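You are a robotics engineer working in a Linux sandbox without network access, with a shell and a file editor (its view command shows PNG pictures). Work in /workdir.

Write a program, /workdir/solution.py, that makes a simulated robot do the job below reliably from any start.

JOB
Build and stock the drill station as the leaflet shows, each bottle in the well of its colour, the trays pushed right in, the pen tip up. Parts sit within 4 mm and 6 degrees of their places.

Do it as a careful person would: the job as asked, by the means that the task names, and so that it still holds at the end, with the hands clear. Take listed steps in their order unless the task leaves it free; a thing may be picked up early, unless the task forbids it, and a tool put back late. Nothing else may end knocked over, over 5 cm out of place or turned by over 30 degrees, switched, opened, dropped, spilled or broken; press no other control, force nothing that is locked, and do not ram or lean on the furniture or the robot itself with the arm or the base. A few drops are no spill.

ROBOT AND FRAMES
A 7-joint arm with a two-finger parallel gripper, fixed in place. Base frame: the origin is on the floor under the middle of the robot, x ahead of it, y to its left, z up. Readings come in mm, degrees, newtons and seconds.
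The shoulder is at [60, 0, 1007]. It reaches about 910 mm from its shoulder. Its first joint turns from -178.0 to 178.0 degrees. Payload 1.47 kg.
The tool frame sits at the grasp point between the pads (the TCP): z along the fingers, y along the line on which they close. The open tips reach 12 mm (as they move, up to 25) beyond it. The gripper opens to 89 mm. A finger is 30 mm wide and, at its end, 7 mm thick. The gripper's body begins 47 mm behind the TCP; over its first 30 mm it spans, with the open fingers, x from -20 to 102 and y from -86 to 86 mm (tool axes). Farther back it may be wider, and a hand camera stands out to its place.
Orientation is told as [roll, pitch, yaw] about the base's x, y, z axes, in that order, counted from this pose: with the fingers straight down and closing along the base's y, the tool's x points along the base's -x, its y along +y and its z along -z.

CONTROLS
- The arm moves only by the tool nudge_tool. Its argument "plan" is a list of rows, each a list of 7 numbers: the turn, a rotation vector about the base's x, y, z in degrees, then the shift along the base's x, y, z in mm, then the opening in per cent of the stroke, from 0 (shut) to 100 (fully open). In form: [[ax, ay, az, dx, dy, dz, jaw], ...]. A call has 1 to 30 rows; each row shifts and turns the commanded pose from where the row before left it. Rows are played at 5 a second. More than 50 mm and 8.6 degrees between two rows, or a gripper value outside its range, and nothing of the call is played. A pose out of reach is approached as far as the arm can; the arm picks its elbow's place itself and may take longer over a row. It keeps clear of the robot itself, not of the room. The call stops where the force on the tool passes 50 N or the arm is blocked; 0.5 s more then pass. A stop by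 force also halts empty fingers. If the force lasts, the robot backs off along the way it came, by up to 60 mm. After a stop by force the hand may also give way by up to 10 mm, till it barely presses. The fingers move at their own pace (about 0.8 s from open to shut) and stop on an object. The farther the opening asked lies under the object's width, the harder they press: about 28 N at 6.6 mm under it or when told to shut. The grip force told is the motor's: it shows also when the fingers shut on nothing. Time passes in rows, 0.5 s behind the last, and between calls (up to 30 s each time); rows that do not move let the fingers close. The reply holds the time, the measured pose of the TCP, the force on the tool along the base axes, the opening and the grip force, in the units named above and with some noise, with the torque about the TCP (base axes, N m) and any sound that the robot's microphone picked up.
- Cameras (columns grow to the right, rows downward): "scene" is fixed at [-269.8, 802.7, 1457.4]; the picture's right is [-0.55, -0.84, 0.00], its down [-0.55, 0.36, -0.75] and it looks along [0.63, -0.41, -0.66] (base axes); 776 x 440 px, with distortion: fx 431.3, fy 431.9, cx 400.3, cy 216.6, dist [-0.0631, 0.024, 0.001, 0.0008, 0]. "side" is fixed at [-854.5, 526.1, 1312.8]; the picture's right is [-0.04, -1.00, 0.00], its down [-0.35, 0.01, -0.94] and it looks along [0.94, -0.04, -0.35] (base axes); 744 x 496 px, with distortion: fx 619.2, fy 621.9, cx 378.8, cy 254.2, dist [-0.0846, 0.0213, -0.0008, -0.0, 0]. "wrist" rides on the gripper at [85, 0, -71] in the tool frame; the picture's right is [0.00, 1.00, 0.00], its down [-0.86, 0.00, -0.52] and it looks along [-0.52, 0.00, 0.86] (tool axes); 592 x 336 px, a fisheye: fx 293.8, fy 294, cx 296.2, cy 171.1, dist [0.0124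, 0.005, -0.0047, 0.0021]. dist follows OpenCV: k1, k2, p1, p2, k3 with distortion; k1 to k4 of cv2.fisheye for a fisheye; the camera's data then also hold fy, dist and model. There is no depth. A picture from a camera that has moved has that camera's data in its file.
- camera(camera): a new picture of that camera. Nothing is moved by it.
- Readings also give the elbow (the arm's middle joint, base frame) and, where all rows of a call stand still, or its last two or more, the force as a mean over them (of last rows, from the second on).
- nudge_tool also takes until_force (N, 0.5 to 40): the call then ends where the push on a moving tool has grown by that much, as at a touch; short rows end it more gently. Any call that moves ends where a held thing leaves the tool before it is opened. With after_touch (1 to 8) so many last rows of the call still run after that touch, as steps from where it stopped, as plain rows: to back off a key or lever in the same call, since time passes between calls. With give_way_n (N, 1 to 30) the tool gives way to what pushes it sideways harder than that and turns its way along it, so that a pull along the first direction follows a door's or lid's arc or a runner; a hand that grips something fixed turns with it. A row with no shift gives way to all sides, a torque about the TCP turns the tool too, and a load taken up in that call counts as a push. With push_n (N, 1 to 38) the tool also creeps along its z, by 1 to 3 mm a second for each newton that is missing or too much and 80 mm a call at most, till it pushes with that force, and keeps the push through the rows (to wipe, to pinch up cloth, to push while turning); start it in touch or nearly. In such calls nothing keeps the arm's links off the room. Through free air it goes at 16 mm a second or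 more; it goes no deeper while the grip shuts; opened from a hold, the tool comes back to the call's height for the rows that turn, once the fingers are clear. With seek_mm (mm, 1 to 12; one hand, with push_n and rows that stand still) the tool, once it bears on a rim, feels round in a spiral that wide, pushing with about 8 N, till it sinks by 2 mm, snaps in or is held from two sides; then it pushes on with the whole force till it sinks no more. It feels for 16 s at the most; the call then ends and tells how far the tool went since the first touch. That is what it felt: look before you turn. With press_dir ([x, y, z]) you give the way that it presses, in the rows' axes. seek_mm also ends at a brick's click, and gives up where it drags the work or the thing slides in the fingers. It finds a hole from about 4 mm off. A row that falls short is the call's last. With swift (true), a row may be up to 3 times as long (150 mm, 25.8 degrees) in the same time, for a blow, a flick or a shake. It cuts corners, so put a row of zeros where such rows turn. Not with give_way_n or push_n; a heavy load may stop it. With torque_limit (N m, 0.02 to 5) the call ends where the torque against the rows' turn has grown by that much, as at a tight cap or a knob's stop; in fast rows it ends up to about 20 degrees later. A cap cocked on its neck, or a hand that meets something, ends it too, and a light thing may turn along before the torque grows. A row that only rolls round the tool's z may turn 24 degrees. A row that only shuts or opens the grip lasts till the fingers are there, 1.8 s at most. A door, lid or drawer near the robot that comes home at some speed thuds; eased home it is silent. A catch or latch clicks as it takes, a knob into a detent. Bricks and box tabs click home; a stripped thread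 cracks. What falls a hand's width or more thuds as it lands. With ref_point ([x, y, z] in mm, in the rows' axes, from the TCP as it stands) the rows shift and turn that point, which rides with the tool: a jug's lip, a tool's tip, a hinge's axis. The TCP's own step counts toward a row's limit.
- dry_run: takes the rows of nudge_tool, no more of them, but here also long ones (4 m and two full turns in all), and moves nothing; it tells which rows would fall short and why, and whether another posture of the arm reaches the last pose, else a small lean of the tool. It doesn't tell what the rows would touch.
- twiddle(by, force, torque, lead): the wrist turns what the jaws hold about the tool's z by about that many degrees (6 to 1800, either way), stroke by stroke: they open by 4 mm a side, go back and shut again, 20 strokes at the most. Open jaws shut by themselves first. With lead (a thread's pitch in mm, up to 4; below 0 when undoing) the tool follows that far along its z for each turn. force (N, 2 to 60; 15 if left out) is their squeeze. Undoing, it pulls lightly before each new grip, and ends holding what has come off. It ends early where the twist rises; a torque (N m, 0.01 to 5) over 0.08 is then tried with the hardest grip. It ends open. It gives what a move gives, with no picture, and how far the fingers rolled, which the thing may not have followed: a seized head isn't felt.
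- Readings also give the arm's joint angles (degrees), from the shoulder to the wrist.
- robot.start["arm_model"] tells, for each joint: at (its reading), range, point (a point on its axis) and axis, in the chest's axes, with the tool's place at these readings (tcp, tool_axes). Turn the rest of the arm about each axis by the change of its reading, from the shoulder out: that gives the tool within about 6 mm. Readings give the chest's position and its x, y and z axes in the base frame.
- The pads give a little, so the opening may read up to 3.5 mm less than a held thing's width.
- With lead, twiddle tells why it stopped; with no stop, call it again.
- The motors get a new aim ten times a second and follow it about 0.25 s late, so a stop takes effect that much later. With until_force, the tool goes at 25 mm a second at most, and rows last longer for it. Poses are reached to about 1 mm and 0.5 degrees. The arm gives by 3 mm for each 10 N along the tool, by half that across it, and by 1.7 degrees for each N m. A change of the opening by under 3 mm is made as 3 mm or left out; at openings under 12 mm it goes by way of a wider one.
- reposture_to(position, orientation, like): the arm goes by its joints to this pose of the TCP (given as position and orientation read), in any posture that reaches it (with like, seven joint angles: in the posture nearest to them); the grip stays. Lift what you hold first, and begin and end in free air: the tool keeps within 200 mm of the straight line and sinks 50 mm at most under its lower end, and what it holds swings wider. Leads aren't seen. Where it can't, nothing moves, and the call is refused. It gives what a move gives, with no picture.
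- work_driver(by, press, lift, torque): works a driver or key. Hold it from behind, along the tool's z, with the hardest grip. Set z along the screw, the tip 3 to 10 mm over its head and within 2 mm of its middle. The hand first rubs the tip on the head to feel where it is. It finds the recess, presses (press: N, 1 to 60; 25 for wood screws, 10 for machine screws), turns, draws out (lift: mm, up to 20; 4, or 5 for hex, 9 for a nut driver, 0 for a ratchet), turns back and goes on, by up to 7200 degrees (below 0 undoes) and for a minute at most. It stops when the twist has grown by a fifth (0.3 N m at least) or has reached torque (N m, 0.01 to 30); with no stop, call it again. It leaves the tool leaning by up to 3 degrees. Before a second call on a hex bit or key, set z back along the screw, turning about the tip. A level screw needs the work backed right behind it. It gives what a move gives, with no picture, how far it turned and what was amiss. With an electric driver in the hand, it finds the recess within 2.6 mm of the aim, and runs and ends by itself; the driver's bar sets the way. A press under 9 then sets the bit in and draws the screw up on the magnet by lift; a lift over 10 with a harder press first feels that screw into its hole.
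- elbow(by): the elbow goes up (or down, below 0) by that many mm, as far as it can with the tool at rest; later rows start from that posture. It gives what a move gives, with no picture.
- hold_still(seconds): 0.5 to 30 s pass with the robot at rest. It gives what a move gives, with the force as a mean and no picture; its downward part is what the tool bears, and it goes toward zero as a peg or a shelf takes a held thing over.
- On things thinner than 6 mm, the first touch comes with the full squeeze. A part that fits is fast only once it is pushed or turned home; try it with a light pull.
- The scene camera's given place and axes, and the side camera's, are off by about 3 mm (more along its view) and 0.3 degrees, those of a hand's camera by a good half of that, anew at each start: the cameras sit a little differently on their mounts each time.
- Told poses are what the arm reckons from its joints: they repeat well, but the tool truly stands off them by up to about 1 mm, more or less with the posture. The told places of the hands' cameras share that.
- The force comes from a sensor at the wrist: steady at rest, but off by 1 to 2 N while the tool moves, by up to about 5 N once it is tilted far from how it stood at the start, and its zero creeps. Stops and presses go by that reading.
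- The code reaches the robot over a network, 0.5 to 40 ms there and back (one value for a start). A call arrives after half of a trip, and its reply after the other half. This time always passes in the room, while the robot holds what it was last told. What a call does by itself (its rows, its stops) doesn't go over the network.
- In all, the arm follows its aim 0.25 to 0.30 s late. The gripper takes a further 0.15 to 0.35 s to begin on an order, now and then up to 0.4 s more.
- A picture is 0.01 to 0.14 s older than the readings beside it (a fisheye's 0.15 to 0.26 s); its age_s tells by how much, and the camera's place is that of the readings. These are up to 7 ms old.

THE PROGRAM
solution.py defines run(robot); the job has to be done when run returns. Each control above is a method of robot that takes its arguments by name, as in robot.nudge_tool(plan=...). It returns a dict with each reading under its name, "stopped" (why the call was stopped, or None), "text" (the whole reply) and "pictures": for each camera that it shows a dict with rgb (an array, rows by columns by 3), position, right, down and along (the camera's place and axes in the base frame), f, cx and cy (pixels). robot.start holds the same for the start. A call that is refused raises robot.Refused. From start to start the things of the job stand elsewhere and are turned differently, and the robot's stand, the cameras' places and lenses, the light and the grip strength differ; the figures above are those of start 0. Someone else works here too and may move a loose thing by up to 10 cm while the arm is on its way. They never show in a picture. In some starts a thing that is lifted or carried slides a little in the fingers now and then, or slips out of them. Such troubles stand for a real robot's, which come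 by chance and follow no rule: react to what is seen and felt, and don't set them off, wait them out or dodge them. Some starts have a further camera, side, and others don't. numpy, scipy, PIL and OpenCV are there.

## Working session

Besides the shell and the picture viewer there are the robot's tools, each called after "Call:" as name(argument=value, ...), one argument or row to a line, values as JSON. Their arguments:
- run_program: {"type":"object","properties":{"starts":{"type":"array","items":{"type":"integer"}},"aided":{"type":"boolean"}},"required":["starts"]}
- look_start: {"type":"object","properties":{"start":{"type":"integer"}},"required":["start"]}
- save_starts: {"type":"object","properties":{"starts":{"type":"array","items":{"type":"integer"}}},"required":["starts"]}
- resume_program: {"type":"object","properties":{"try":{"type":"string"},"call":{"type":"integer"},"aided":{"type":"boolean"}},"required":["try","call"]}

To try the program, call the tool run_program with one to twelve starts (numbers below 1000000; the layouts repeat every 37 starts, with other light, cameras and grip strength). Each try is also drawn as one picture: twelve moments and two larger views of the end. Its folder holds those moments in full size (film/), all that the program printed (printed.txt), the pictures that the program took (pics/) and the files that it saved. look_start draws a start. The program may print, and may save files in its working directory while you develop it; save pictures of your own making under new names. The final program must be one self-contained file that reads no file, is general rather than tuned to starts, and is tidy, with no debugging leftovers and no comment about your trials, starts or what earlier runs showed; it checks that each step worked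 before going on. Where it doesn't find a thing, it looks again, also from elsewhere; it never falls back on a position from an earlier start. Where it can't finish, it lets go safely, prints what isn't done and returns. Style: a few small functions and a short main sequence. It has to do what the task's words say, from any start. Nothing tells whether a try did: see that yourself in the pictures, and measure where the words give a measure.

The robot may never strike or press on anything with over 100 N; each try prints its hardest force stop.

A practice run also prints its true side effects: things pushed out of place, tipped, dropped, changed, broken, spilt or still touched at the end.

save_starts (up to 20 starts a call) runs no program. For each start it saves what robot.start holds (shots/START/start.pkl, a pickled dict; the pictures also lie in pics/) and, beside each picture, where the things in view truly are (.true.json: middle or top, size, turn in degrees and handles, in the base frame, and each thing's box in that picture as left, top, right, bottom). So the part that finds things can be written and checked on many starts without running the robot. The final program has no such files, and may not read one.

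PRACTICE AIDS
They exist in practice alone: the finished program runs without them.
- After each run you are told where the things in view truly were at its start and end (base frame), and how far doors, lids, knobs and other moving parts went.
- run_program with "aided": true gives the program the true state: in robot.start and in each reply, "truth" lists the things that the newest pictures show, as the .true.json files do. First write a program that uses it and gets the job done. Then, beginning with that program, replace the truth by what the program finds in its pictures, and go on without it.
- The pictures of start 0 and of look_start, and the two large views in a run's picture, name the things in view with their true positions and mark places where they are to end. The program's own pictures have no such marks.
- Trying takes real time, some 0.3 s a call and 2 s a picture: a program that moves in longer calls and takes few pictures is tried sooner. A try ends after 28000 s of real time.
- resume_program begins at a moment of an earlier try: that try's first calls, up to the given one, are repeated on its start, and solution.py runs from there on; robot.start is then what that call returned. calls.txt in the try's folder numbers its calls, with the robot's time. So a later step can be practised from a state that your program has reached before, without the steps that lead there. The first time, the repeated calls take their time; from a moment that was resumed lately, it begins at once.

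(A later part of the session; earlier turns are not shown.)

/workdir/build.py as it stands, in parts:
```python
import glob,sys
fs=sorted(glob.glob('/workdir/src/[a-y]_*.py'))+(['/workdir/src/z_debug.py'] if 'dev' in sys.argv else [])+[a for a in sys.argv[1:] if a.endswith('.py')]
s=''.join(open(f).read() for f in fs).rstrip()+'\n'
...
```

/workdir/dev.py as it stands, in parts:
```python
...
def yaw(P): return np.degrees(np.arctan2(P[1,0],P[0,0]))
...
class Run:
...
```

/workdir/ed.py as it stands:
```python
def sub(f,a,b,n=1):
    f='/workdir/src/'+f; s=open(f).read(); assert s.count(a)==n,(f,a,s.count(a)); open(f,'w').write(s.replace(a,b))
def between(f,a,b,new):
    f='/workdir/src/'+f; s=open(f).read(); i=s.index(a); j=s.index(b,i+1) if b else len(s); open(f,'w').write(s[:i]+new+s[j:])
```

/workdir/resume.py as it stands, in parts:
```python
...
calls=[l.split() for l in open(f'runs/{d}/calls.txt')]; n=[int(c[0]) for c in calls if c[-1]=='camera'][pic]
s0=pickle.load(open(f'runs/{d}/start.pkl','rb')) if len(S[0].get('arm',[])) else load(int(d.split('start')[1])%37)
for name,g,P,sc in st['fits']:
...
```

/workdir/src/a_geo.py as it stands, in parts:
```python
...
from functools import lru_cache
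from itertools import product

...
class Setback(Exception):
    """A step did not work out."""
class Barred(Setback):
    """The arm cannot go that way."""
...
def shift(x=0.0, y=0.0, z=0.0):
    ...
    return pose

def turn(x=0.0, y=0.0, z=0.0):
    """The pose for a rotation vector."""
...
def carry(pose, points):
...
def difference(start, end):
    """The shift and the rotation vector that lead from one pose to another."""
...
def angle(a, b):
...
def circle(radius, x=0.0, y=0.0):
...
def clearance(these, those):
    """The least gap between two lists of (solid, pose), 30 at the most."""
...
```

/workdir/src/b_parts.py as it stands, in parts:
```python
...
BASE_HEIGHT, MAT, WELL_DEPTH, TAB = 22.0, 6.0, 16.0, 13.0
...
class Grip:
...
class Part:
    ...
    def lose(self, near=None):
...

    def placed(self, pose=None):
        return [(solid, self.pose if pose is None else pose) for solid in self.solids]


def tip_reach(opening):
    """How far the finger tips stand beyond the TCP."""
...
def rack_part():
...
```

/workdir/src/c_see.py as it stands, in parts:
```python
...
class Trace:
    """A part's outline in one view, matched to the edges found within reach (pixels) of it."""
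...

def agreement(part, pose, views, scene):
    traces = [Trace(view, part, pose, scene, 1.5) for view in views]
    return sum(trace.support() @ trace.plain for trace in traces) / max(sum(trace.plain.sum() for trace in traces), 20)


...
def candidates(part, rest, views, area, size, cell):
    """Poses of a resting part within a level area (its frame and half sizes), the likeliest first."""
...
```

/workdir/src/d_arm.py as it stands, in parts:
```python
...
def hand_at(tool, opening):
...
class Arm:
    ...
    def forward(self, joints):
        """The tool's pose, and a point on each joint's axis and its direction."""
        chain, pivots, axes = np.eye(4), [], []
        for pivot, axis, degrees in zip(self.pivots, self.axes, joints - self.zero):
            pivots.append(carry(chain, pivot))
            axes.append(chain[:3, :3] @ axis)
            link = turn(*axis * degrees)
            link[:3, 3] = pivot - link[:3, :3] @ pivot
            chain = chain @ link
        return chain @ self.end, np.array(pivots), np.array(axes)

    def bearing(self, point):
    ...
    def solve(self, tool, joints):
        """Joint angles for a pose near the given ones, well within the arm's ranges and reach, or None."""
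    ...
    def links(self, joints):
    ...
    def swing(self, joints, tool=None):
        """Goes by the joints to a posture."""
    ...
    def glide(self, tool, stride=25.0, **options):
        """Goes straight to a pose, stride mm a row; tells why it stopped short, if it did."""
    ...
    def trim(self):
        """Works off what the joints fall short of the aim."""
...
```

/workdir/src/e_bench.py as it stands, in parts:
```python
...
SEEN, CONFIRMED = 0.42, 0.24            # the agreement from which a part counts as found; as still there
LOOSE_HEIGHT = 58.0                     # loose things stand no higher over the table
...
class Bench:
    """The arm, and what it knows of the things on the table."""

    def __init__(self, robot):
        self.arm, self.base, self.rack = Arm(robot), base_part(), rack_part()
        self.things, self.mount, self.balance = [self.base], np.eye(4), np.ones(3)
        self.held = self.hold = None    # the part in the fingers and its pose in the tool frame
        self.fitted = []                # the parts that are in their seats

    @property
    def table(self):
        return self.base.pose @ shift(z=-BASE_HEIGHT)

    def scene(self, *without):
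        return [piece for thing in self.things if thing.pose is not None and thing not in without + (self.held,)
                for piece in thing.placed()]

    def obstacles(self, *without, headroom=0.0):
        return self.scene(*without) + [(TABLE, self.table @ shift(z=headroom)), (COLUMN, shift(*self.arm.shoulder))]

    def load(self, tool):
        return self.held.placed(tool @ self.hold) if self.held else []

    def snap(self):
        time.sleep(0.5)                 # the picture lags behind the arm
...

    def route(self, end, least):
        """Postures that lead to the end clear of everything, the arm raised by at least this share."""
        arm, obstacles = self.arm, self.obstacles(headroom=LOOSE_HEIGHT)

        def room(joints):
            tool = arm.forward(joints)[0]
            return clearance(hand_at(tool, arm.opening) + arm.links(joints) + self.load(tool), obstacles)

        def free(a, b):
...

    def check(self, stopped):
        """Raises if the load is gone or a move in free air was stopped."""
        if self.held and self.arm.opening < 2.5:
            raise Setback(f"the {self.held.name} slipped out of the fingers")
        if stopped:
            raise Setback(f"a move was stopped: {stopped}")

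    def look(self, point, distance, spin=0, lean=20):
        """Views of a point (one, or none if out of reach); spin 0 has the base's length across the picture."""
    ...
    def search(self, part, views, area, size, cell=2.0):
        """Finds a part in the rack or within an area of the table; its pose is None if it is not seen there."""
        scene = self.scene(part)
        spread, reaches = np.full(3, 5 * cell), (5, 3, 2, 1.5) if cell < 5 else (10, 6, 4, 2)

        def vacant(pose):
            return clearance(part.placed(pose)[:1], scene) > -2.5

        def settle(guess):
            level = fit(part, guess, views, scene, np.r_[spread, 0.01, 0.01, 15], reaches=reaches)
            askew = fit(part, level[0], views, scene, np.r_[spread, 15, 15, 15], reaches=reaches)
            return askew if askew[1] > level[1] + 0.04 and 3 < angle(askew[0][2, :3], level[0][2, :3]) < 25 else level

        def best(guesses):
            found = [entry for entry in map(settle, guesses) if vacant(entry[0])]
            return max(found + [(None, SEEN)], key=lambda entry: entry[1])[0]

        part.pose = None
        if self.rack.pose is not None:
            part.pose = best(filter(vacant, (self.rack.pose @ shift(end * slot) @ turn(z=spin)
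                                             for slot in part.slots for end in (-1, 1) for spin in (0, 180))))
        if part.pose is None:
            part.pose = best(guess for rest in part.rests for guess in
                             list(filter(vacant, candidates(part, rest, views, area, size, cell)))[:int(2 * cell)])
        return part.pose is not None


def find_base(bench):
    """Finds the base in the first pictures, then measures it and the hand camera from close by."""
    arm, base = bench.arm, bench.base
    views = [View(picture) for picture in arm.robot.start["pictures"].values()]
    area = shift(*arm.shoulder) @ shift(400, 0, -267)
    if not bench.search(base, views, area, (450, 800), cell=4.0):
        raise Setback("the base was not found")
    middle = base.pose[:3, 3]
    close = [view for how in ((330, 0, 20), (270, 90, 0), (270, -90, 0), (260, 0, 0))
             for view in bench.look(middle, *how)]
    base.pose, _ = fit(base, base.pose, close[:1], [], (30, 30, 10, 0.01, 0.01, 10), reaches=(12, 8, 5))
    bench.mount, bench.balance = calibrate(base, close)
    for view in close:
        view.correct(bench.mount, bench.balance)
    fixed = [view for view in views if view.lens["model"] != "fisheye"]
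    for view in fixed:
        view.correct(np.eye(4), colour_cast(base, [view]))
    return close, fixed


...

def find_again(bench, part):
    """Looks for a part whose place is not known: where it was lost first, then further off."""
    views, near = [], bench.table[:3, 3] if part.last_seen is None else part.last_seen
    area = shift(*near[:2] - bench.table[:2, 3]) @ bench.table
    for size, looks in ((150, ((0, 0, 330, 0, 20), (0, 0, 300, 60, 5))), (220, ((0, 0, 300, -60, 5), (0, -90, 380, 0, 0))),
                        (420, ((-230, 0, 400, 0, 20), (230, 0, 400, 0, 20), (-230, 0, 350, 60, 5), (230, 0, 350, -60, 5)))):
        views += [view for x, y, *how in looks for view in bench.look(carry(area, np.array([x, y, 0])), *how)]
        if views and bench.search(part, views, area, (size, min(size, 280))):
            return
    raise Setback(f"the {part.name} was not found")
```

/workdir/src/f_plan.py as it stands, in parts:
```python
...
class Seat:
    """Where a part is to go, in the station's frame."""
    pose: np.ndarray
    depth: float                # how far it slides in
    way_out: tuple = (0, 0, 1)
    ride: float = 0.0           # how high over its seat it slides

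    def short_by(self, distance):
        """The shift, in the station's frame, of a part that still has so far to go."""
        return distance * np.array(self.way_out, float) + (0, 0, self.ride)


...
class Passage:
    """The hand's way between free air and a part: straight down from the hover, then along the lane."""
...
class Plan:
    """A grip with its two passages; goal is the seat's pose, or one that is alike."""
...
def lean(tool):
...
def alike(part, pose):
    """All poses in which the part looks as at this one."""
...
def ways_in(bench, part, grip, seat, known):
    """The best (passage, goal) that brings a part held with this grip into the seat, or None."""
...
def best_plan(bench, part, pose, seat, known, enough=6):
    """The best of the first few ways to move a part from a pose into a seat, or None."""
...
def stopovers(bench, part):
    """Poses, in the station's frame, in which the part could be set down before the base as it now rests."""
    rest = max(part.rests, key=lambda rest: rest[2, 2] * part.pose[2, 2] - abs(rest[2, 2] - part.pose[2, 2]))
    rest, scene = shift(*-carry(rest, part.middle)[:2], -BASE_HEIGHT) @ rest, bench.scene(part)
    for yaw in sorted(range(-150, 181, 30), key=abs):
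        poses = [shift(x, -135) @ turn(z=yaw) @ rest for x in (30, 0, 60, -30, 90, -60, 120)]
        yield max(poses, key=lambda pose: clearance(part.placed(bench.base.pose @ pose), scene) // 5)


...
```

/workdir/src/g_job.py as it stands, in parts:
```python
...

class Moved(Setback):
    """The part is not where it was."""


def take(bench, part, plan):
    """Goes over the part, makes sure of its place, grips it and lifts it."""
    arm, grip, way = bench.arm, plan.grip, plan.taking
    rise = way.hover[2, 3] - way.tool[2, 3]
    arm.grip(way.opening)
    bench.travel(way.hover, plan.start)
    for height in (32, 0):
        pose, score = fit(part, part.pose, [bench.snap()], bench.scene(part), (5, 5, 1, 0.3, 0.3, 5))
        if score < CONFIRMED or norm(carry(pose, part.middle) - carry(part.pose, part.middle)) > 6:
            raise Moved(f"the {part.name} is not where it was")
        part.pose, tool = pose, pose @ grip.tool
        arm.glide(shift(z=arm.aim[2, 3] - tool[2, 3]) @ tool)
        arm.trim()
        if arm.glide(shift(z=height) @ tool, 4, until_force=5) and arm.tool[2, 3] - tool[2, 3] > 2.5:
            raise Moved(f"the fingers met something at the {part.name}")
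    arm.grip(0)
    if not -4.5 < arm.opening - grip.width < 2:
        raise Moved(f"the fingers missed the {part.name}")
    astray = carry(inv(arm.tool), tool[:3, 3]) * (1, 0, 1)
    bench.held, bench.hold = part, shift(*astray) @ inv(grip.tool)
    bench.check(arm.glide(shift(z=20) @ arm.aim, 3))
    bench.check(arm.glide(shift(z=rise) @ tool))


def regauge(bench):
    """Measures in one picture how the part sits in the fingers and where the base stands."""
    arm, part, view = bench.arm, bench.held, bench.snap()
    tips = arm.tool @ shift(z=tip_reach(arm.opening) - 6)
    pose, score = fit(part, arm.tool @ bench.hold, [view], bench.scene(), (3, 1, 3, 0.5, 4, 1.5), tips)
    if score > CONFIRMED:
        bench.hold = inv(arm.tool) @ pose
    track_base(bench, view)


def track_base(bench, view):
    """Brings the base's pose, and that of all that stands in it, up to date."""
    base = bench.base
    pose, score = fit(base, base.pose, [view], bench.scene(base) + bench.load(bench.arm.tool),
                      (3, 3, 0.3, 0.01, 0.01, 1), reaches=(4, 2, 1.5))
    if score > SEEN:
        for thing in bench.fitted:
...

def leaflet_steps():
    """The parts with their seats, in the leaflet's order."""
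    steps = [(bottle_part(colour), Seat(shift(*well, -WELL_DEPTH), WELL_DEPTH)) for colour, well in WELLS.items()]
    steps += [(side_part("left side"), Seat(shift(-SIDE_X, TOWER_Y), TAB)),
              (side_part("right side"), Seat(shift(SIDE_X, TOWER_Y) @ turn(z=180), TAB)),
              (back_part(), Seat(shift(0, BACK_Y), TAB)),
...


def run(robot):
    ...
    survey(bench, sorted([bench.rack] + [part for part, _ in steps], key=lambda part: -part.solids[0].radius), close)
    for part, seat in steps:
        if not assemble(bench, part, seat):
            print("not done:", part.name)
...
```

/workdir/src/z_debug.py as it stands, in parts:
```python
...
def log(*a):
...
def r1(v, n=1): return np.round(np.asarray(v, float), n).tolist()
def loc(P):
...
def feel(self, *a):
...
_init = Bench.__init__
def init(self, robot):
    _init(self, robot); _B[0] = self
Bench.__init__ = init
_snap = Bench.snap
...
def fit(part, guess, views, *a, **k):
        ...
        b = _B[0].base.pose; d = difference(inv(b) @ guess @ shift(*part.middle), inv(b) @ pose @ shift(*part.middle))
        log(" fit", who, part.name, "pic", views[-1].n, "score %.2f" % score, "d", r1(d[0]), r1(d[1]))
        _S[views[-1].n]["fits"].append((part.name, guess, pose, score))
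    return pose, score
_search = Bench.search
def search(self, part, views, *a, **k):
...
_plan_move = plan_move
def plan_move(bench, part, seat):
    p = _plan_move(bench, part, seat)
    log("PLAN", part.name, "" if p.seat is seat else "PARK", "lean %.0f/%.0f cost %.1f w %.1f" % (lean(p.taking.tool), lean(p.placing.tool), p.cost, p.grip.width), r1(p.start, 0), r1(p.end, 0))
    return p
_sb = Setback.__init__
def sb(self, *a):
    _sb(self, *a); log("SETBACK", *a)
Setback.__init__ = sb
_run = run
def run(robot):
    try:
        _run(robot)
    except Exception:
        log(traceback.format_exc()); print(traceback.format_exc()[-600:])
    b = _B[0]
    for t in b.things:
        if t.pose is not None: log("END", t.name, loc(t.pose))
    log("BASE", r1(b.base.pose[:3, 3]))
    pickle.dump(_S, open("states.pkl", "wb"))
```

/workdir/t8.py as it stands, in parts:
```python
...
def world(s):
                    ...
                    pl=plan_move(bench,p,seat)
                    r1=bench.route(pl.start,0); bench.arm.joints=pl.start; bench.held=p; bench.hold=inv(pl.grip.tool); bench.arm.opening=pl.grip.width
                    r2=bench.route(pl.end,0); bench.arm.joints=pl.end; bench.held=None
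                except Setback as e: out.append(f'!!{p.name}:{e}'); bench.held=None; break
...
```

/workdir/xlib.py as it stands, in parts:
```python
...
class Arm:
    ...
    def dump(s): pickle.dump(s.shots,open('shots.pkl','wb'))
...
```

Call:
resume_program(
  try="015_start0",
  call=176,
  aided=true,
)

```text
start 0: the program ran to its end; ended at 385 s after 32 calls; force stops 0; side effects: station bottle blue is still touched; picture: runs/016_start0/film.png
truly, at the start (base frame, mm): station base middle [447.0, 462.0, 751.0], turned -40.0 degrees; railed tower side middle [642.0, 334.0, 806.0], turned -45.0 degrees; railed tower side middle [684.0, 291.0, 806.0], turned -45.0 degrees; tower back middle [732.0, 244.0, 801.0], turned -45.0 degrees; tower roof middle [503.0, 152.0, 756.0], turned -132.0 degrees; blue tower tray middle [301.0, 622.0, 752.0], turned -51.0 degrees; pink tower tray middle [125.0, 593.0, 752.0], turned -51.0 degrees; yellow tower tray middle [308.0, 731.0, 752.0], turned -50.0 degrees; teal tower tray middle [180.0, 524.0, 752.0], turned -51.0 degrees; red drill bottle middle [92.0, 666.0, 771.0], turned 132.0 degrees; orange drill bottle middle [652.0, 91.0, 771.0], turned -45.0 degrees; yellow drill bottle middle [213.0, 766.0, 771.0], turned -51.0 degrees; green drill bottle middle [608.0, 134.0, 771.0], turned -45.0 degrees; teal drill bottle middle [49.0, 635.0, 771.0], turned -51.0 degrees; blue drill bottle middle [783.0, 134.0, 754.0], turned 52.0 degrees; purple drill bottle middle [654.0, 180.0, 771.0], turned -45.0 degrees
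truly, at the end (base frame, mm): station base middle [446.0, 461.0, 751.0], turned -39.0 degrees; railed tower side middle [642.0, 334.0, 806.0], turned -45.0 degrees; railed tower side middle [684.0, 291.0, 806.0], turned -45.0 degrees; tower back middle [732.0, 244.0, 801.0], turned -45.0 degrees; tower roof middle [503.0, 152.0, 756.0], turned -132.0 degrees; blue tower tray middle [301.0, 622.0, 752.0], turned -51.0 degrees; pink tower tray middle [125.0, 593.0, 752.0], turned -51.0 degrees; yellow tower tray middle [308.0, 731.0, 752.0], turned -50.0 degrees; teal tower tray middle [180.0, 524.0, 752.0], turned -51.0 degrees; red drill bottle middle [354.0, 539.0, 771.0], turned 25.0 degrees; orange drill bottle middle [388.0, 510.0, 771.0], turned -87.0 degrees; yellow drill bottle middle [507.0, 415.0, 771.0], turned -82.0 degrees; green drill bottle middle [542.0, 387.0, 771.0], turned -91.0 degrees; teal drill bottle middle [325.0, 503.0, 771.0], turned -81.0 degrees; blue drill bottle middle [361.0, 473.0, 854.0], turned 133.0 degrees; purple drill bottle middle [654.0, 180.0, 771.0], turned -45.0 degrees
[1, 20, 12, 136, -97, -37, 36] [26, 29, 9, 108, -114, -38, -114]
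0 [[26, 29, 9, 108, -114, -38, -114]] [[-63.6, -55.3, 121.5]]
0.5 [[19, 9, 5, 101, -105, -37, -39], [26, 29, 9, 108, -114, -38, -114]] [[61.6, -4.1, 371.1], [-63.6, -55.3, 121.5]]
1 [[24, -5, 0, 80, -105, -37, -39], [26, 29, 9, 108, -114, -38, -114]] [[31.7, -67.5, 688.4], [-63.6, -55.3, 121.5]]
same ok [1, 19, 12, 136, -97, -37, 36]
 back
J7 ok [2, 20, 12, 135, -97, -37, 46]
 back
J2 ok [1, 15, 12, 136, -97, -37, 36]
 back
J4 ok [1, 20, 12, 126, -96, -37, 35]
 back
share0.25 ok [8, 22, 11, 129, -101, -37, -1]
 back
share0.5 ok [14, 24, 10, 122, -105, -37, -39]
 back
share0.75 a move was refused: it found no way there; nothing moved
share1 a move was refused: it found no way there; nothing moved
travelled
```

```bash
ls /workdir/runs | tail -3
```

```text
015_start26
015_start5
016_start0
```

```bash
cd /workdir && python - <<'EOF'
from ed import *
between('e_bench.py','    def route(','    def check(','''    def route(self, end):
        """Postures that lead to the end clear of everything, the arm raised no more than need be."""
        arm, obstacles = self.arm, self.obstacles(headroom=LOOSE_HEIGHT)

        def room(joints):
            tool = arm.forward(joints)[0]
            return clearance(hand_at(tool, arm.opening) + arm.links(joints) + self.load(tool), obstacles)

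        def free(a, b):
            count = int(abs(b - a) @ [0.5, 0.5, 0.3, 0.4, 0.2, 0.2, 0.1]) + 3
            return all(room(joints) > margin for joints in np.linspace(a, b, count)[1:])

        def raised(joints, share):
            crane = np.r_[arm.bearing(arm.forward(joints)[1][5]), -5, 0, 80, joints[4:]]
            return joints + share * (crane - joints)

        start = arm.joints
        margin = min(15, room(start) - 3, room(end) - 3)
        ways = [[]] + [way for share in (0.15, 0.3, 0.5, 0.75, 1)
                       for way in ([raised((start + end) / 2, share)], [raised(start, share), raised(end, share)])]
        for way in ways:
            legs = list(zip([start] + way, way + [end]))
            if all(free(*leg) for leg in legs):
                return [joints for a, b in legs
                        for joints in np.linspace(a, b, 2 + int(abs(b - a)[[0, 4, 5]].max() / 75))[1:]]
        raise Barred("no free way")

    def travel(self, tool, joints):
        """Goes to a posture; where the way is barred, straight up first and straight down at the end."""
        arm = self.arm
        for lift in (0, 80, 160):
            high = shift(z=lift) @ tool
            end = arm.solve(high, joints) if lift else None
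            try:
                for via in self.route(joints if end is None else end)[:-1]:
                    self.check(arm.swing(via))
                if end is None:
                    return self.check(arm.swing(joints, tool))
                self.check(arm.swing(end, high))
                return self.check(arm.glide(tool))
            except Barred:
                self.check(arm.glide(shift(z=80 * (arm.tool[2, 3] < arm.shoulder[2] + 100)) @ arm.aim))
        raise Setback("the arm finds no way")

''')
sub('e_bench.py','''        def best(guesses):
            found = [entry for entry in map(settle, guesses) if vacant(entry[0])]
            return max(found + [(None, SEEN)], key=lambda entry: entry[1])[0]
''','''        def best(guesses):
            found = sorted(map(settle, guesses), key=lambda entry: -entry[1])
            found += [settle(part.end_for_end(pose)) for pose, _ in found[:2]]
            return max([entry for entry in found if vacant(entry[0])] + [(None, SEEN)], key=lambda entry: entry[1])[0]
''')
sub('b_parts.py','''    def placed(self''','''    def end_for_end(self, pose):
        centre = carry(pose, self.solids[0].centre if self.period else self.middle)
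        return shift(*centre) @ turn(z=180) @ shift(*-centre) @ pose

    def placed(self''')
sub('e_bench.py','''def find_again(bench, part):''','''def track_base(bench, views, lost=False):
    """Brings the base's pose, and that of all that stands in it, up to date; tells whether it was seen."""
    base, before = bench.base, bench.base.pose
    scene = bench.scene(base) + bench.load(bench.arm.tool)
    guesses = [before] + [before @ shift(x, y) for x, y in circle(6)[::2]]
    if lost:
        scene, guesses = [], candidates(base, base.rests[0], views, bench.table, (130, 130), 3)[:6]
    pose, score = before, SEEN
    for guess in guesses:
        if score < 0.6 or lost:
            pose, score = max((pose, score), fit(base, guess, views, scene, (4, 4, 0.3, 0.01, 0.01, 2)),
                              key=lambda entry: entry[1])
    for thing in bench.fitted + [base]:
        thing.pose = pose @ inv(before) @ thing.pose
    return score > SEEN


def find_again(bench, part):''')
between('f_plan.py','def plan_move(','','''def plan_move(bench, part, seat):
    """A plan that leads into the seat, or else to a stopover from which one does."""
    known = {}
    direct = best_plan(bench, part, part.pose, seat, known)
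    if direct and direct.cost < 22:
        return direct
    choices = [(direct.cost, direct)] if direct else []
    for stopover in stopovers(bench, part):
        onward = best_plan(bench, part, bench.base.pose @ stopover.pose, seat, known, 1)
        first = onward and best_plan(bench, part, part.pose, stopover, {}, 3)
        if first:
            choices.append(((first.cost + onward.cost) / 2 + 10, first))
    if not choices:
        raise Setback(f"no grip leads from where the {part.name} is to its place")
    return min(choices, key=lambda choice: choice[0])[1]


def plan_onward(bench, seats):
    """A plan that brings the held part, as it now sits in the fingers, into one of the seats, or else sets it down."""
    arm, part = bench.arm, bench.held
    grip, here = Grip(inv(bench.hold), arm.opening), Passage(arm.tool, arm.tool, [(0, arm.joints)], arm.opening)
    origin = Seat(inv(bench.base.pose) @ part.pose, TAB * bool(part.slots and part.pose[2, 2] > 0.9), final=False)
    for seat in chain(seats, [origin], stopovers(bench, part)):
        placing = ways_in(bench, part, grip, seat, {})
        if placing:
            return Plan(grip, seat, here, *placing)
    raise Setback(f"the {part.name} cannot be put down as it is held")


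''')
sub('f_plan.py','''    ride: float = 0.0           # how high over its seat it slides
''','''    ride: float = 0.0           # how high over its seat it slides
    final: bool = True          # False where it is only set down
''')
sub('f_plan.py','''    """Poses, in the station's frame, in which the part could be set down before the base as it now rests."""''','''    """Free places before the base where the part could be set down as it last rested."""''')
sub('f_plan.py','''        yield max(poses, key=lambda pose: clearance(part.placed(bench.base.pose @ pose), scene) // 5)
''','''        rooms = [clearance(part.placed(bench.base.pose @ pose), scene) // 5 for pose in poses]
        if max(rooms) > 0:
            yield Seat(poses[np.argmax(rooms)], 0, final=False)
''')
sub('a_geo.py','from itertools import product','from itertools import chain, product')
sub('d_arm.py','''        chain, pivots, axes = np.eye(4), [], []''','''        moved, pivots, axes = np.eye(4), [], []''')
sub('d_arm.py','''            pivots.append(carry(chain, pivot))
            axes.append(chain[:3, :3] @ axis)''','''            pivots.append(carry(moved, pivot))
            axes.append(moved[:3, :3] @ axis)''')
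sub('d_arm.py','''            chain = chain @ link
        return chain @ self.end''','''            moved = moved @ link
        return moved @ self.end''')
between('g_job.py','class Moved','def leaflet_steps','''def take(bench, part, plan):
    """Goes over the part, makes sure of its place, grips it and lifts it."""
    arm, grip, way = bench.arm, plan.grip, plan.taking
    rise = way.hover[2, 3] - way.tool[2, 3]
    arm.grip(way.opening)
    bench.travel(way.hover, plan.start)
    for height in (32, 0):
        pose, score = fit(part, part.pose, [bench.snap()], bench.scene(part), (5, 5, 1, 0.3, 0.3, 5))
        if score < CONFIRMED or norm(carry(pose, part.middle) - carry(part.pose, part.middle)) > 6:
            raise Setback(f"the {part.name} is not where it was")
        part.pose, tool = pose, pose @ grip.tool
        arm.glide(shift(z=arm.aim[2, 3] - tool[2, 3]) @ tool)
        arm.trim()
        if arm.glide(shift(z=height) @ tool, 4, until_force=5) and arm.tool[2, 3] - tool[2, 3] > 4:
            raise Setback(f"the fingers met something at the {part.name}")
    arm.grip(0)
    if not -4.5 < arm.opening - grip.width < 2:
        raise Setback(f"the fingers missed the {part.name}")
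    astray = carry(inv(arm.tool), tool[:3, 3]) * (1, 0, 1)
    bench.held, bench.hold = part, shift(*astray) @ inv(grip.tool)
    bench.check(arm.glide(shift(z=20) @ arm.aim, 3))
    bench.check(arm.glide(shift(z=rise) @ tool))


def regauge(bench, view):
    """Measures how the part sits in the fingers; it may have slid or swivelled between the pads."""
    arm, part, scene = bench.arm, bench.held, bench.scene()
    tips = arm.tool @ shift(z=tip_reach(arm.opening) - 6)

    def tried(slide):
        guess = tips @ slide @ inv(tips) @ arm.tool @ bench.hold
        return fit(part, guess, [view], scene, (3, 1, 3, 0.5, 4, 1.5), tips)

    pose, score = tried(np.eye(4))
    if score < 0.6:
        slides = [shift(x, 0, z) for x, z in circle(7)[::2]] + [turn(y=swivel) for swivel in (-35, -20, -10, 10, 20, 35)]
        pose, score = max((pose, score + 0.08), *map(tried, slides), key=lambda entry: entry[1])
    if score > CONFIRMED:
        bench.hold = inv(arm.tool) @ pose


def line_up(bench, plan):
    """Takes a picture of the held part and the base; raises if the plan no longer fits them."""
    view, before = bench.snap(), bench.base.pose
    regauge(bench, view)
    if not track_base(bench, [view]) and plan.seat.final:
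        track_base(bench, bench.look(before[:3, 3], 330) + bench.look(before[:3, 3], 330, 30, 35), lost=True)
        raise Setback("the base is not where it was")
    offset, rotation = difference(plan.grip.tool, inv(bench.hold))
    if norm(offset) > 4.5 or norm(rotation) > 4:
        raise Setback(f"the {bench.held.name} has shifted in the fingers")


def insert(bench, plan):
    """Slides the held part from the mouth of its seat right in, feeling for the mouth if it must."""
    arm, seat, axes = bench.arm, plan.seat, bench.base.pose[:3, :3]
    home, out = bench.base.pose @ plan.goal @ inv(bench.hold), axes @ seat.way_out

    def at(distance):
        return shift(*axes @ seat.short_by(distance)) @ home

    def to_go():
        return (arm.tool[:3, 3] - home[:3, 3]) @ out

    arm.glide(at(seat.depth + 4))
    arm.trim()
    if seat.ride:
        if not (arm.glide(at(seat.depth - 10), 1, until_force=3) or arm.glide(at(6), 4, until_force=3)):
            arm.glide(at(0), 1, until_force=2.5)
            arm.glide(shift(z=-seat.ride - 2) @ arm.aim, 0.5, until_force=2)
    else:
        arm.glide(at(-3), 1, until_force=5)
        if to_go() > seat.depth - 3:
            arm.feel(-out, 12, 3)
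        elif to_go() > 3:
            arm.glide(shift(*-out * (to_go() + 3)) @ arm.aim, 1, until_force=8)
    bench.check(None)
    if to_go() > (3.5 if seat.ride else seat.depth / 2):
        arm.glide(shift(*out * (seat.depth + 8 - to_go())) @ arm.aim, 5)
        raise Setback(f"the {bench.held.name} does not go in")


def let_go(bench, opening, way_out, rise):
    """Opens the fingers and draws the hand back and up."""
    arm, part = bench.arm, bench.held
    part.pose, bench.held = arm.tool @ bench.hold, None
    arm.grip(opening)
    arm.glide(shift(*25 * way_out) @ arm.aim, 8)
    arm.glide(shift(z=max(rise - 25 * way_out[2], 0)) @ shift(*way_out * (60, 60, 0)) @ arm.aim)


def deliver(bench, plan):
    """Carries the held part to the plan's seat, puts it in and lets go."""
    arm, seat, way = bench.arm, plan.seat, plan.placing
    bench.travel(way.hover, plan.end)
    line_up(bench, plan)
    mouth = bench.base.pose @ shift(*seat.short_by(seat.depth + 8)) @ plan.goal @ inv(bench.hold)
    bench.check(arm.glide(shift(z=arm.aim[2, 3] - mouth[2, 3]) @ mouth))
    bench.check(arm.glide(mouth, 5, until_force=6))
    if seat.depth:
        line_up(bench, plan)
        insert(bench, plan)
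    else:
        arm.glide(shift(z=-20) @ arm.aim, 1, until_force=3)
    let_go(bench, way.opening, bench.base.pose[:3, :3] @ seat.way_out, way.hover[2, 3] - way.tool[2, 3])


def sits(bench, part, seat, views):
    """Whether the views show the part in its seat; its pose is updated."""
    goal = bench.base.pose @ min(alike(part, seat.pose), key=lambda pose: norm(bench.base.pose @ pose - part.pose))
    pose, score = fit(part, goal, views, bench.scene(part), (3, 3, 2, 2, 2, 3))
    offset, rotation = difference(goal, pose)
    if score > SEEN:
        part.pose = pose
    return score > SEEN and norm(offset) < 3.5 and norm(rotation) < 5


def recover(bench, part):
    """After a setback, brings the hand into free air; a part that it does not hold has to be looked for."""
    arm = bench.arm
    if bench.held and arm.opening < 2.5:
        bench.held = None
        part.lose(arm.tool[:3, 3])
    elif not bench.held and part.pose is not None:
        part.lose()
    if not bench.held:
        arm.grip(max(arm.jaw, arm.opening + 10))
    arm.glide(shift(z=max(bench.table[2, 3] + 190 - arm.tool[2, 3], 0)) @ arm.aim, 10)


def assemble(bench, part, seat):
    """Brings one part into its seat, trying again after a setback."""
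    for _ in range(10):
        try:
            if bench.held:
                retries += 1
                plan = plan_onward(bench, [plan.seat] if retries < 3 else [])
            else:
                if part.pose is None:
                    find_again(bench, part)
                plan, retries = plan_move(bench, part, seat), 0
                take(bench, part, plan)
            deliver(bench, plan)
            if plan.seat.final:
                bench.fitted.append(part)
                view = bench.snap()
                track_base(bench, [view])
                sits(bench, part, seat, [view])
                return True
            part.lose()
        except Setback as setback:
            print(setback)
            recover(bench, part)
    return False


''')
between('g_job.py','    for part, seat in steps:\n        if not assemble','','''    build(bench, steps)


def build(bench, steps):
    for part, seat in steps:
        if not assemble(bench, part, seat):
            print("not done:", part.name)
            return


''')
sub('z_debug.py','''        log(" fit", who''','''        if who != "tried" or sys._getframe(2).f_code.co_name == "regauge" and (not _S[views[-1].n]["fits"] or score > max(f[3] for f in _S[views[-1].n]["fits"]) + .03): log(" fit", who''')
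sub('z_debug.py','''    _init(self, robot); _B[0] = self''','''    _init(self, robot); _B[0] = self
    pickle.dump({k: robot.start[k] for k in ("arm_model", "chest position")}, open("start.pkl", "wb"))''')
sub('z_debug.py','''_sb = Setback.__init__''','''_plan_onward = plan_onward
def plan_onward(bench, seats):
    p = _plan_onward(bench, seats)
    log("ONWARD", "final" if p.seat.final else "PARK", loc(bench.base.pose @ p.goal), "lean %.0f" % lean(p.placing.tool))
    return p
_sb = Setback.__init__''')
EOF
sed -i "s/if len(S\[0\].get('arm',\[\]))/if __import__('os').path.exists(f'runs\/{d}\/start.pkl')/" resume.py
sed -i 's/bench.route(pl.start,0)/bench.route(pl.start)/; s/bench.route(pl.end,0)/bench.route(pl.end)/' t8.py
cat > t21.py <<'EOF'
from t8 import *
R=Run('015_start14'); bench,_=world(14); bench.base.pose=R.S[9]['poses']['base']; bench.things=[bench.base]
V=[R.view(i) for i in range(9)]; L=inv(bench.base.pose)
for n in ('teal tray','pink tray','left side','red bottle'):
    p=R.parts[n]; t0=time.time(); bench.search(p,V,bench.table@shift(0,-40),(620,240)); print(n,(L@p.pose)[:3,3].round(1),round(yaw(L@p.pose)),round(angle(p.pose[:3,2],np.array([0,0,1])),1),round(agreement(p,p.pose,V,[]),2),round(time.time()-t0,1))
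R=Run('015_start26')
for i in (43,46,47):
    bench.things=[bench.base]; bench.base.pose=R.S[i]['poses']['base']; b0=bench.base.pose; bench.fitted=[]
    for n in ('red','orange','yellow','green','teal','blue'):
        p=R.parts[n+' bottle']; p.pose=R.S[i]['poses'][p.name]; bench.things.append(p); bench.fitted.append(p)
    for lost in (False,True):
        t0=time.time(); print(i,lost,track_base(bench,[R.view(i)],lost),bench.base.pose[:3,3].round(1),round(yaw(bench.base.pose),1),round(time.time()-t0,1))
EOF
python t21.py
```

```text
teal tray [-160.7  -96.4  -24.4] 8 0.0 0.59 3.8
pink tray [-299.4  -46.7  -17. ] 2 0.0 0.64 3.7
left side [212.1  42.5   0.9] 1 0.0 0.6 5.4
red bottle [-369.8  -89.1  -16.3] 2 0.0 0.7 3.4
43 False True [452.7  -3.5 761.5] -86.8 0.1
43 True True [452.9  -3.4 761.4] -86.7 0.5
46 False True [453.1  -3.3 761.4] -86.7 0.1
46 True True [453.   -3.3 761.3] -86.7 0.5
47 False True [452.8  -3.4 761.4] -86.8 0.1
47 True True [452.7  -3.3 761.4] -86.8 0.5
```

```bash
cd /workdir && cat > t22.py <<'EOF'
from t8 import *
R=Run('015_start14'); bench,_=world(14); bench.base.pose=R.S[9]['poses']['base']; bench.things=[bench.base]
V=[R.view(i) for i in range(9)]; L=inv(bench.base.pose)
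p=R.parts['teal tray']; bench.search(p,V,bench.table@shift(0,-40),(620,240)); P=p.pose
def pr(t,r): print(t,(L@r[0]@shift(*p.middle))[:3,3].round(1),difference(np.eye(4),L@r[0])[1].round(1),round(r[1],2))
print('truth',carry(L,np.array([276,421,750.])).round(1))
print([len(Trace(v,p,P,[],2).index) for v in V])
for name,views in (('survey',V),('97',[R.view(97)]),('98',[R.view(98)]),('both',[R.view(97),R.view(98)])):
    pr(name+' level',fit(p,P,views,[],(10,10,10,.01,.01,15)))
    r=fit(p,P,views,[],(10,10,10,15,15,15)); pr(name+' askew',r)
    pr(name+' askew again',fit(p,r[0],views,[],(10,10,10,15,15,15)))
    pr(name+' askew wide',fit(p,P,views,[],(10,10,10,15,15,15),reaches=(8,5,3,2,1.5)))
EOF
python t22.py
```

```text
truth [-151.9 -154.7  -10.6]
[139, 57, 154, 140, 148, 212, 212, 0, 119]
survey level [-152.6 -155.9  -18.5] [-0.  -0.   7.7] 0.59
survey askew [-153.6 -155.   -14.7] [-0.3  7.4  8. ] 0.55
survey askew again [-153.1 -154.6  -14. ] [0.4 7.8 7.4] 0.52
survey askew wide [-153.  -154.7  -14. ] [0.4 7.8 7.4] 0.52
97 level [-151.9 -155.1  -14.4] [-0.  -0.   7.4] 0.82
97 askew [-152.2 -154.7  -12.9] [-0.1  7.1  7.3] 0.87
97 askew again [-152.3 -154.6  -12.8] [0.  7.3 7.3] 0.87
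97 askew wide [-152.2 -154.7  -12.9] [-0.   7.1  7.3] 0.87
98 level [-152.2 -154.4  -13.2] [-0.  -0.   7.3] 0.66
98 askew [-152.3 -154.2  -13.5] [1.9 2.3 7.4] 0.71
98 askew again [-152.2 -154.9  -12.3] [0.3 7.2 7.3] 0.88
98 askew wide [-152.2 -154.9  -12.3] [0.2 7.1 7.3] 0.89
both level [-152.1 -154.8  -13.8] [-0.  -0.   7.3] 0.72
both askew [-152.3 -154.7  -12.6] [0.9 7.  7.3] 0.84
both askew again [-152.3 -154.6  -12.1] [0.5 7.9 7.3] 0.86
both askew wide [-152.3 -154.6  -12.2] [0.5 7.8 7.3] 0.86
```

```bash
cd /workdir && python - <<'EOF'
from ed import *
sub('c_see.py','''def agreement(''','''def settle(part, guess, views, scene, spread, reaches=(5, 3, 2, 1.5)):
    """Fits a part at rest: as it is thought to rest, unless it is plainly higher, lower or askew."""
    pose, score = fit(part, guess, views, scene, (*spread, 0.01, 0.01, 15), reaches=reaches)
    for tilt in (0.01, 15):
        other, gain = fit(part, pose, views, scene, (10, 10, 10, tilt, tilt, 15), reaches=reaches)
        if gain > score + 0.04 and (tilt < 1 or 3 < angle(other[2, :3], pose[2, :3]) < 25):
            pose, score = other, gain
    return pose, score


def agreement(''')
between('e_bench.py','''        spread, reaches = np.full''','''        part.pose = None
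''','''        reaches = (5, 3, 2, 1.5) if cell < 5 else (10, 6, 4, 2)

        def vacant(pose):
            return clearance(part.placed(pose)[:1], scene) > -2.5

        def best(guesses):
            found = [settle(part, guess, views, scene, [5 * cell] * 3, reaches) for guess in guesses]
            found += [settle(part, part.end_for_end(pose), views, scene, [5 * cell] * 3, reaches)
                      for pose, _ in sorted(found, key=lambda entry: -entry[1])[:2]]
            return max([entry for entry in found if vacant(entry[0])] + [(None, SEEN)], key=lambda entry: entry[1])[0]

''')
sub('g_job.py','''    for height in (32, 0):
        pose, score = fit(part, part.pose, [bench.snap()], bench.scene(part), (5, 5, 1, 0.3, 0.3, 5))
        if score < CONFIRMED or norm(carry(pose, part.middle) - carry(part.pose, part.middle)) > 6:
''','''    for height in (32, 0):
        pose, score = settle(part, part.pose, [bench.snap()], bench.scene(part), (5, 5, 1))
        if score < CONFIRMED or norm((carry(pose, part.middle) - carry(part.pose, part.middle))[:2]) > 6:
''')
sub('z_debug.py','''_search = Bench.search''','''_settle = settle
def settle(part, guess, views, *a, **k):
    pose, score = _settle(part, guess, views, *a, **k)
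    if sys._getframe(1).f_code.co_name == "take":
        b = _B[0].base.pose; d = difference(inv(b) @ guess @ shift(*part.middle), inv(b) @ pose @ shift(*part.middle))
        log(" fit take", part.name, "pic", views[-1].n, "score %.2f" % score, "d", r1(d[0]), r1(d[1]))
        _S[views[-1].n]["fits"].append((part.name, guess, pose, score))
    return pose, score
_search = Bench.search''')
EOF
cat > t23.py <<'EOF'
from dev import *
for d in ('015_start14','015_start26','015_start5','014_start0'):
  R=Run(d)
  for i,st in enumerate(R.S):
    if st['why']=='take' and st['fits']:
        n,g,P,sc=st['fits'][0]; p=R.parts[n]; Q,s2=settle(p,g,[R.view(i)],R.scene(i,n),(5,5,1)); o,r=difference(P@shift(*p.middle),Q@shift(*p.middle))
        if norm(o)>.7 or norm(r[:2])>1 or s2<.45: print(d,i,n,round(sc,2),round(s2,2),o.round(1),r.round(1))
EOF
python t23.py; python build.py dev
```

```text
015_start14 10 red bottle 0.01 0.01 [-0.  0. -0.] [0. 0. 0.]
015_start14 14 red bottle 0.61 0.72 [ 1.1 -1.8 -3.4] [0.  0.  0.1]
015_start14 19 orange bottle 0.71 0.76 [-0.6 -0.7 -1.1] [0.  0.  0.6]
015_start14 23 yellow bottle 0.89 1.0 [-0.1  0.2  3.1] [ 0.  -0.   1.9]
015_start14 24 yellow bottle 0.85 0.92 [-0.   0.2  2. ] [-0.   0.   0.4]
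015_start14 49 pink bottle 0.7 0.82 [-0.3  0.6  1.6] [0.  0.  0.9]
015_start14 97 teal tray 0.51 0.72 [1.1 1.1 5.7] [ 4.6  5.6 -1.3]
015_start14 98 teal tray 0.45 0.72 [2.6 2.  6. ] [ 6.   4.  -1.9]
015_start26 39 blue bottle 0.48 0.54 [ 0.1  0.1 -2.7] [-0.   0.   0.4]
015_start5 9 red bottle 0.56 0.63 [ 1.1 -1.  -3.9] [-0.  -0.  -0.1]
015_start5 10 red bottle 0.74 0.84 [ 0.6 -0.8 -1.7] [-0.  -0.   0.2]
015_start5 49 pink bottle 0.3 0.53 [-0.1 -0.2  1.4] [-4.8 -3.4 -0.3]
015_start5 55 pink bottle 0.28 0.51 [ 1.5 -1.6  3.6] [-4.1 -3.5 -0.5]
015_start5 61 pink bottle 0.3 0.53 [ 1.2 -1.3  3.2] [-4.3 -2.5 -0.5]
015_start5 65 pink bottle 0.32 0.48 [ 1.3 -1.1  1.1] [-0.  -0.   0.1]
1342 lines
```

```bash
cd /workdir && python - <<'EOF'
from ed import *
between('c_see.py','def settle(','def agreement(','''def settle(part, guess, views, scene, spread, margin, reaches=(5, 3, 2, 1.5)):
    """Fits a part at rest: level, unless it agrees better by a margin when it is let lie askew."""
    level = fit(part, guess, views, scene, (*spread, 0.01, 0.01, 15), reaches=reaches)
    askew = fit(part, level[0], views, scene, (10, 10, 10, 15, 15, 15), reaches=reaches)
    return askew if askew[1] > level[1] + margin and 3 < angle(askew[0][2, :3], level[0][2, :3]) < 25 else level


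''')
between('e_bench.py','''        def best(guesses):''','''def find_base''','''        def best(guesses, rise):
            found = [settle(part, guess, views, scene, (5 * cell, 5 * cell, rise), 0.04, reaches) for guess in guesses]
            found += [settle(part, part.end_for_end(pose), views, scene, (5 * cell, 5 * cell, rise), 0.04, reaches)
                      for pose, _ in sorted(found, key=lambda entry: -entry[1])[:2]]
            return max([entry for entry in found if vacant(entry[0])] + [(None, SEEN)], key=lambda entry: entry[1])[0]

        def grounded(pose):
            height = carry(inv(self.table) @ pose, part.corners)[:, 2].min()
            above = min(height, height - MAT, key=abs)
            return fit(part, shift(z=-above) @ pose, views, scene, (5, 5, 0.01, 0.01, 0.01, 5))[0] if abs(above) < 3 else pose

        slots = [] if self.rack.pose is None else [self.rack.pose @ shift(end * slot) @ turn(z=spin)
                                                   for slot in part.slots for end in (-1, 1) for spin in (0, 180)]
        pose = best(filter(vacant, slots), 0.5)
        if pose is None:
            pose = best((guess for rest in part.rests for guess in
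                         list(filter(vacant, candidates(part, rest, views, area, size, cell)))[:int(2 * cell)]), 5 * cell)
            pose = grounded(pose) if pose is not None and cell < 4 else pose
        part.pose = pose
        return pose is not None


''')
sub('b_parts.py','''    @property
    def middle(self):
        corners = np.vstack([solid.corners for solid in self.solids])
        return (corners.min(0) + corners.max(0)) / 2
''','''    @property
    def corners(self):
        return np.vstack([piece.corners for piece in self.solids + self.marks])

    @property
    def middle(self):
        return (self.corners.min(0) + self.corners.max(0)) / 2
''')
sub('g_job.py','bench.scene(part), (5, 5, 1))','bench.scene(part), (5, 5, 1), 0.15)')
EOF
cat > t24.py <<'EOF'
from t8 import *
for d,s in (('015_start14',14),('015_start5',5),('015_start26',26))[int(sys.argv[1])::2]:
    R=Run(d); bench=Bench(t8R(s)) if 0 else world(s)[0]; bench.base.pose=R.S[9]['poses']['base']; L=inv(bench.base.pose)
    V=[R.view(i) for i in range(9)]; steps=leaflet_steps(); bench.rack=rack_part(); things=sorted([bench.rack]+[p for p,_ in steps],key=lambda p:-p.solids[0].radius); bench.things=[bench.base]+things; out=[]
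    for p in things:
        bench.search(p,V,bench.table@shift(0,-40),(620,240)); Q=R.S[9]['poses'][p.name]
        out.append('%s z%.1f d%.1f s%.2f'%(p.name,(L@p.pose)[2,3],norm((p.pose-Q)[:2,3]),agreement(p,p.pose,V,bench.scene(p))) if p.pose is not None else p.name+' NONE')
    print(s,' | '.join(out))
EOF
python t24.py 0 & python t24.py 1 > /tmp/a.txt; wait; cat /tmp/a.txt; python build.py dev
```

```text
14 rack z0.0 d0.5 s0.59 | roof z-16.0 d0.0 s0.82 | left side z0.5 d0.1 s0.65 | right side z0.9 d0.1 s0.62 | blue tray z-16.0 d0.9 s0.56 | pink tray z-16.0 d1.2 s0.61 | yellow tray z-16.0 d0.7 s0.65 | teal tray z-22.0 d96.9 s0.50 | back z0.0 d0.1 s0.72 | red bottle z-16.0 d0.3 s0.69 | orange bottle z-16.0 d0.1 s0.70 | yellow bottle z-16.0 d0.1 s0.80 | green bottle z-16.0 d0.0 s0.67 | teal bottle z-16.0 d0.4 s0.63 | blue bottle z-16.0 d0.1 s0.73 | purple bottle z-16.0 d0.2 s0.68 | pink bottle z-16.0 d0.0 s0.79 | wax pot z-16.0 d0.2 s0.68 | pen z-0.0 d0.0 s0.64
26 rack z0.0 d0.2 s0.70 | roof z-16.0 d0.0 s0.89 | left side z-0.0 d0.0 s0.68 | right side z0.4 d0.0 s0.66 | blue tray z-16.0 d0.1 s0.66 | pink tray z-16.0 d0.4 s0.72 | yellow tray z-16.0 d0.2 s0.75 | teal tray z-16.0 d0.1 s0.72 | back z-0.2 d0.2 s0.83 | red bottle z-16.0 d0.1 s0.76 | orange bottle z-16.0 d0.0 s0.75 | yellow bottle z-16.0 d0.1 s0.78 | green bottle z-16.0 d0.1 s0.69 | teal bottle z-16.0 d0.1 s0.73 | blue bottle z-7.7 d0.9 s0.54 | purple bottle z-16.0 d0.0 s0.74 | pink bottle z-16.0 d0.0 s0.75 | wax pot z-16.0 d0.2 s0.73 | pen z0.0 d0.1 s0.60
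5 rack z0.0 d0.5 s0.63 | roof z-16.0 d0.1 s0.91 | left side z0.2 d0.0 s0.68 | right side z0.4 d0.0 s0.76 | blue tray z-16.0 d0.1 s0.72 | pink tray z-16.0 d0.2 s0.79 | yellow tray z-16.0 d0.0 s0.86 | teal tray z-16.0 d0.1 s0.66 | back z0.3 d0.1 s0.90 | red bottle z-7.7 d0.2 s0.56 | orange bottle z-16.0 d0.1 s0.82 | yellow bottle z-16.0 d0.1 s0.83 | green bottle z-16.0 d0.0 s0.76 | teal bottle z-16.0 d0.1 s0.80 | blue bottle z-16.0 d0.1 s0.79 | purple bottle z-16.0 d0.0 s0.78 | pink bottle z-7.7 d0.6 s0.59 | wax pot z-16.0 d0.0 s0.84 | pen z-0.1 d0.0 s0.72
1348 lines
```

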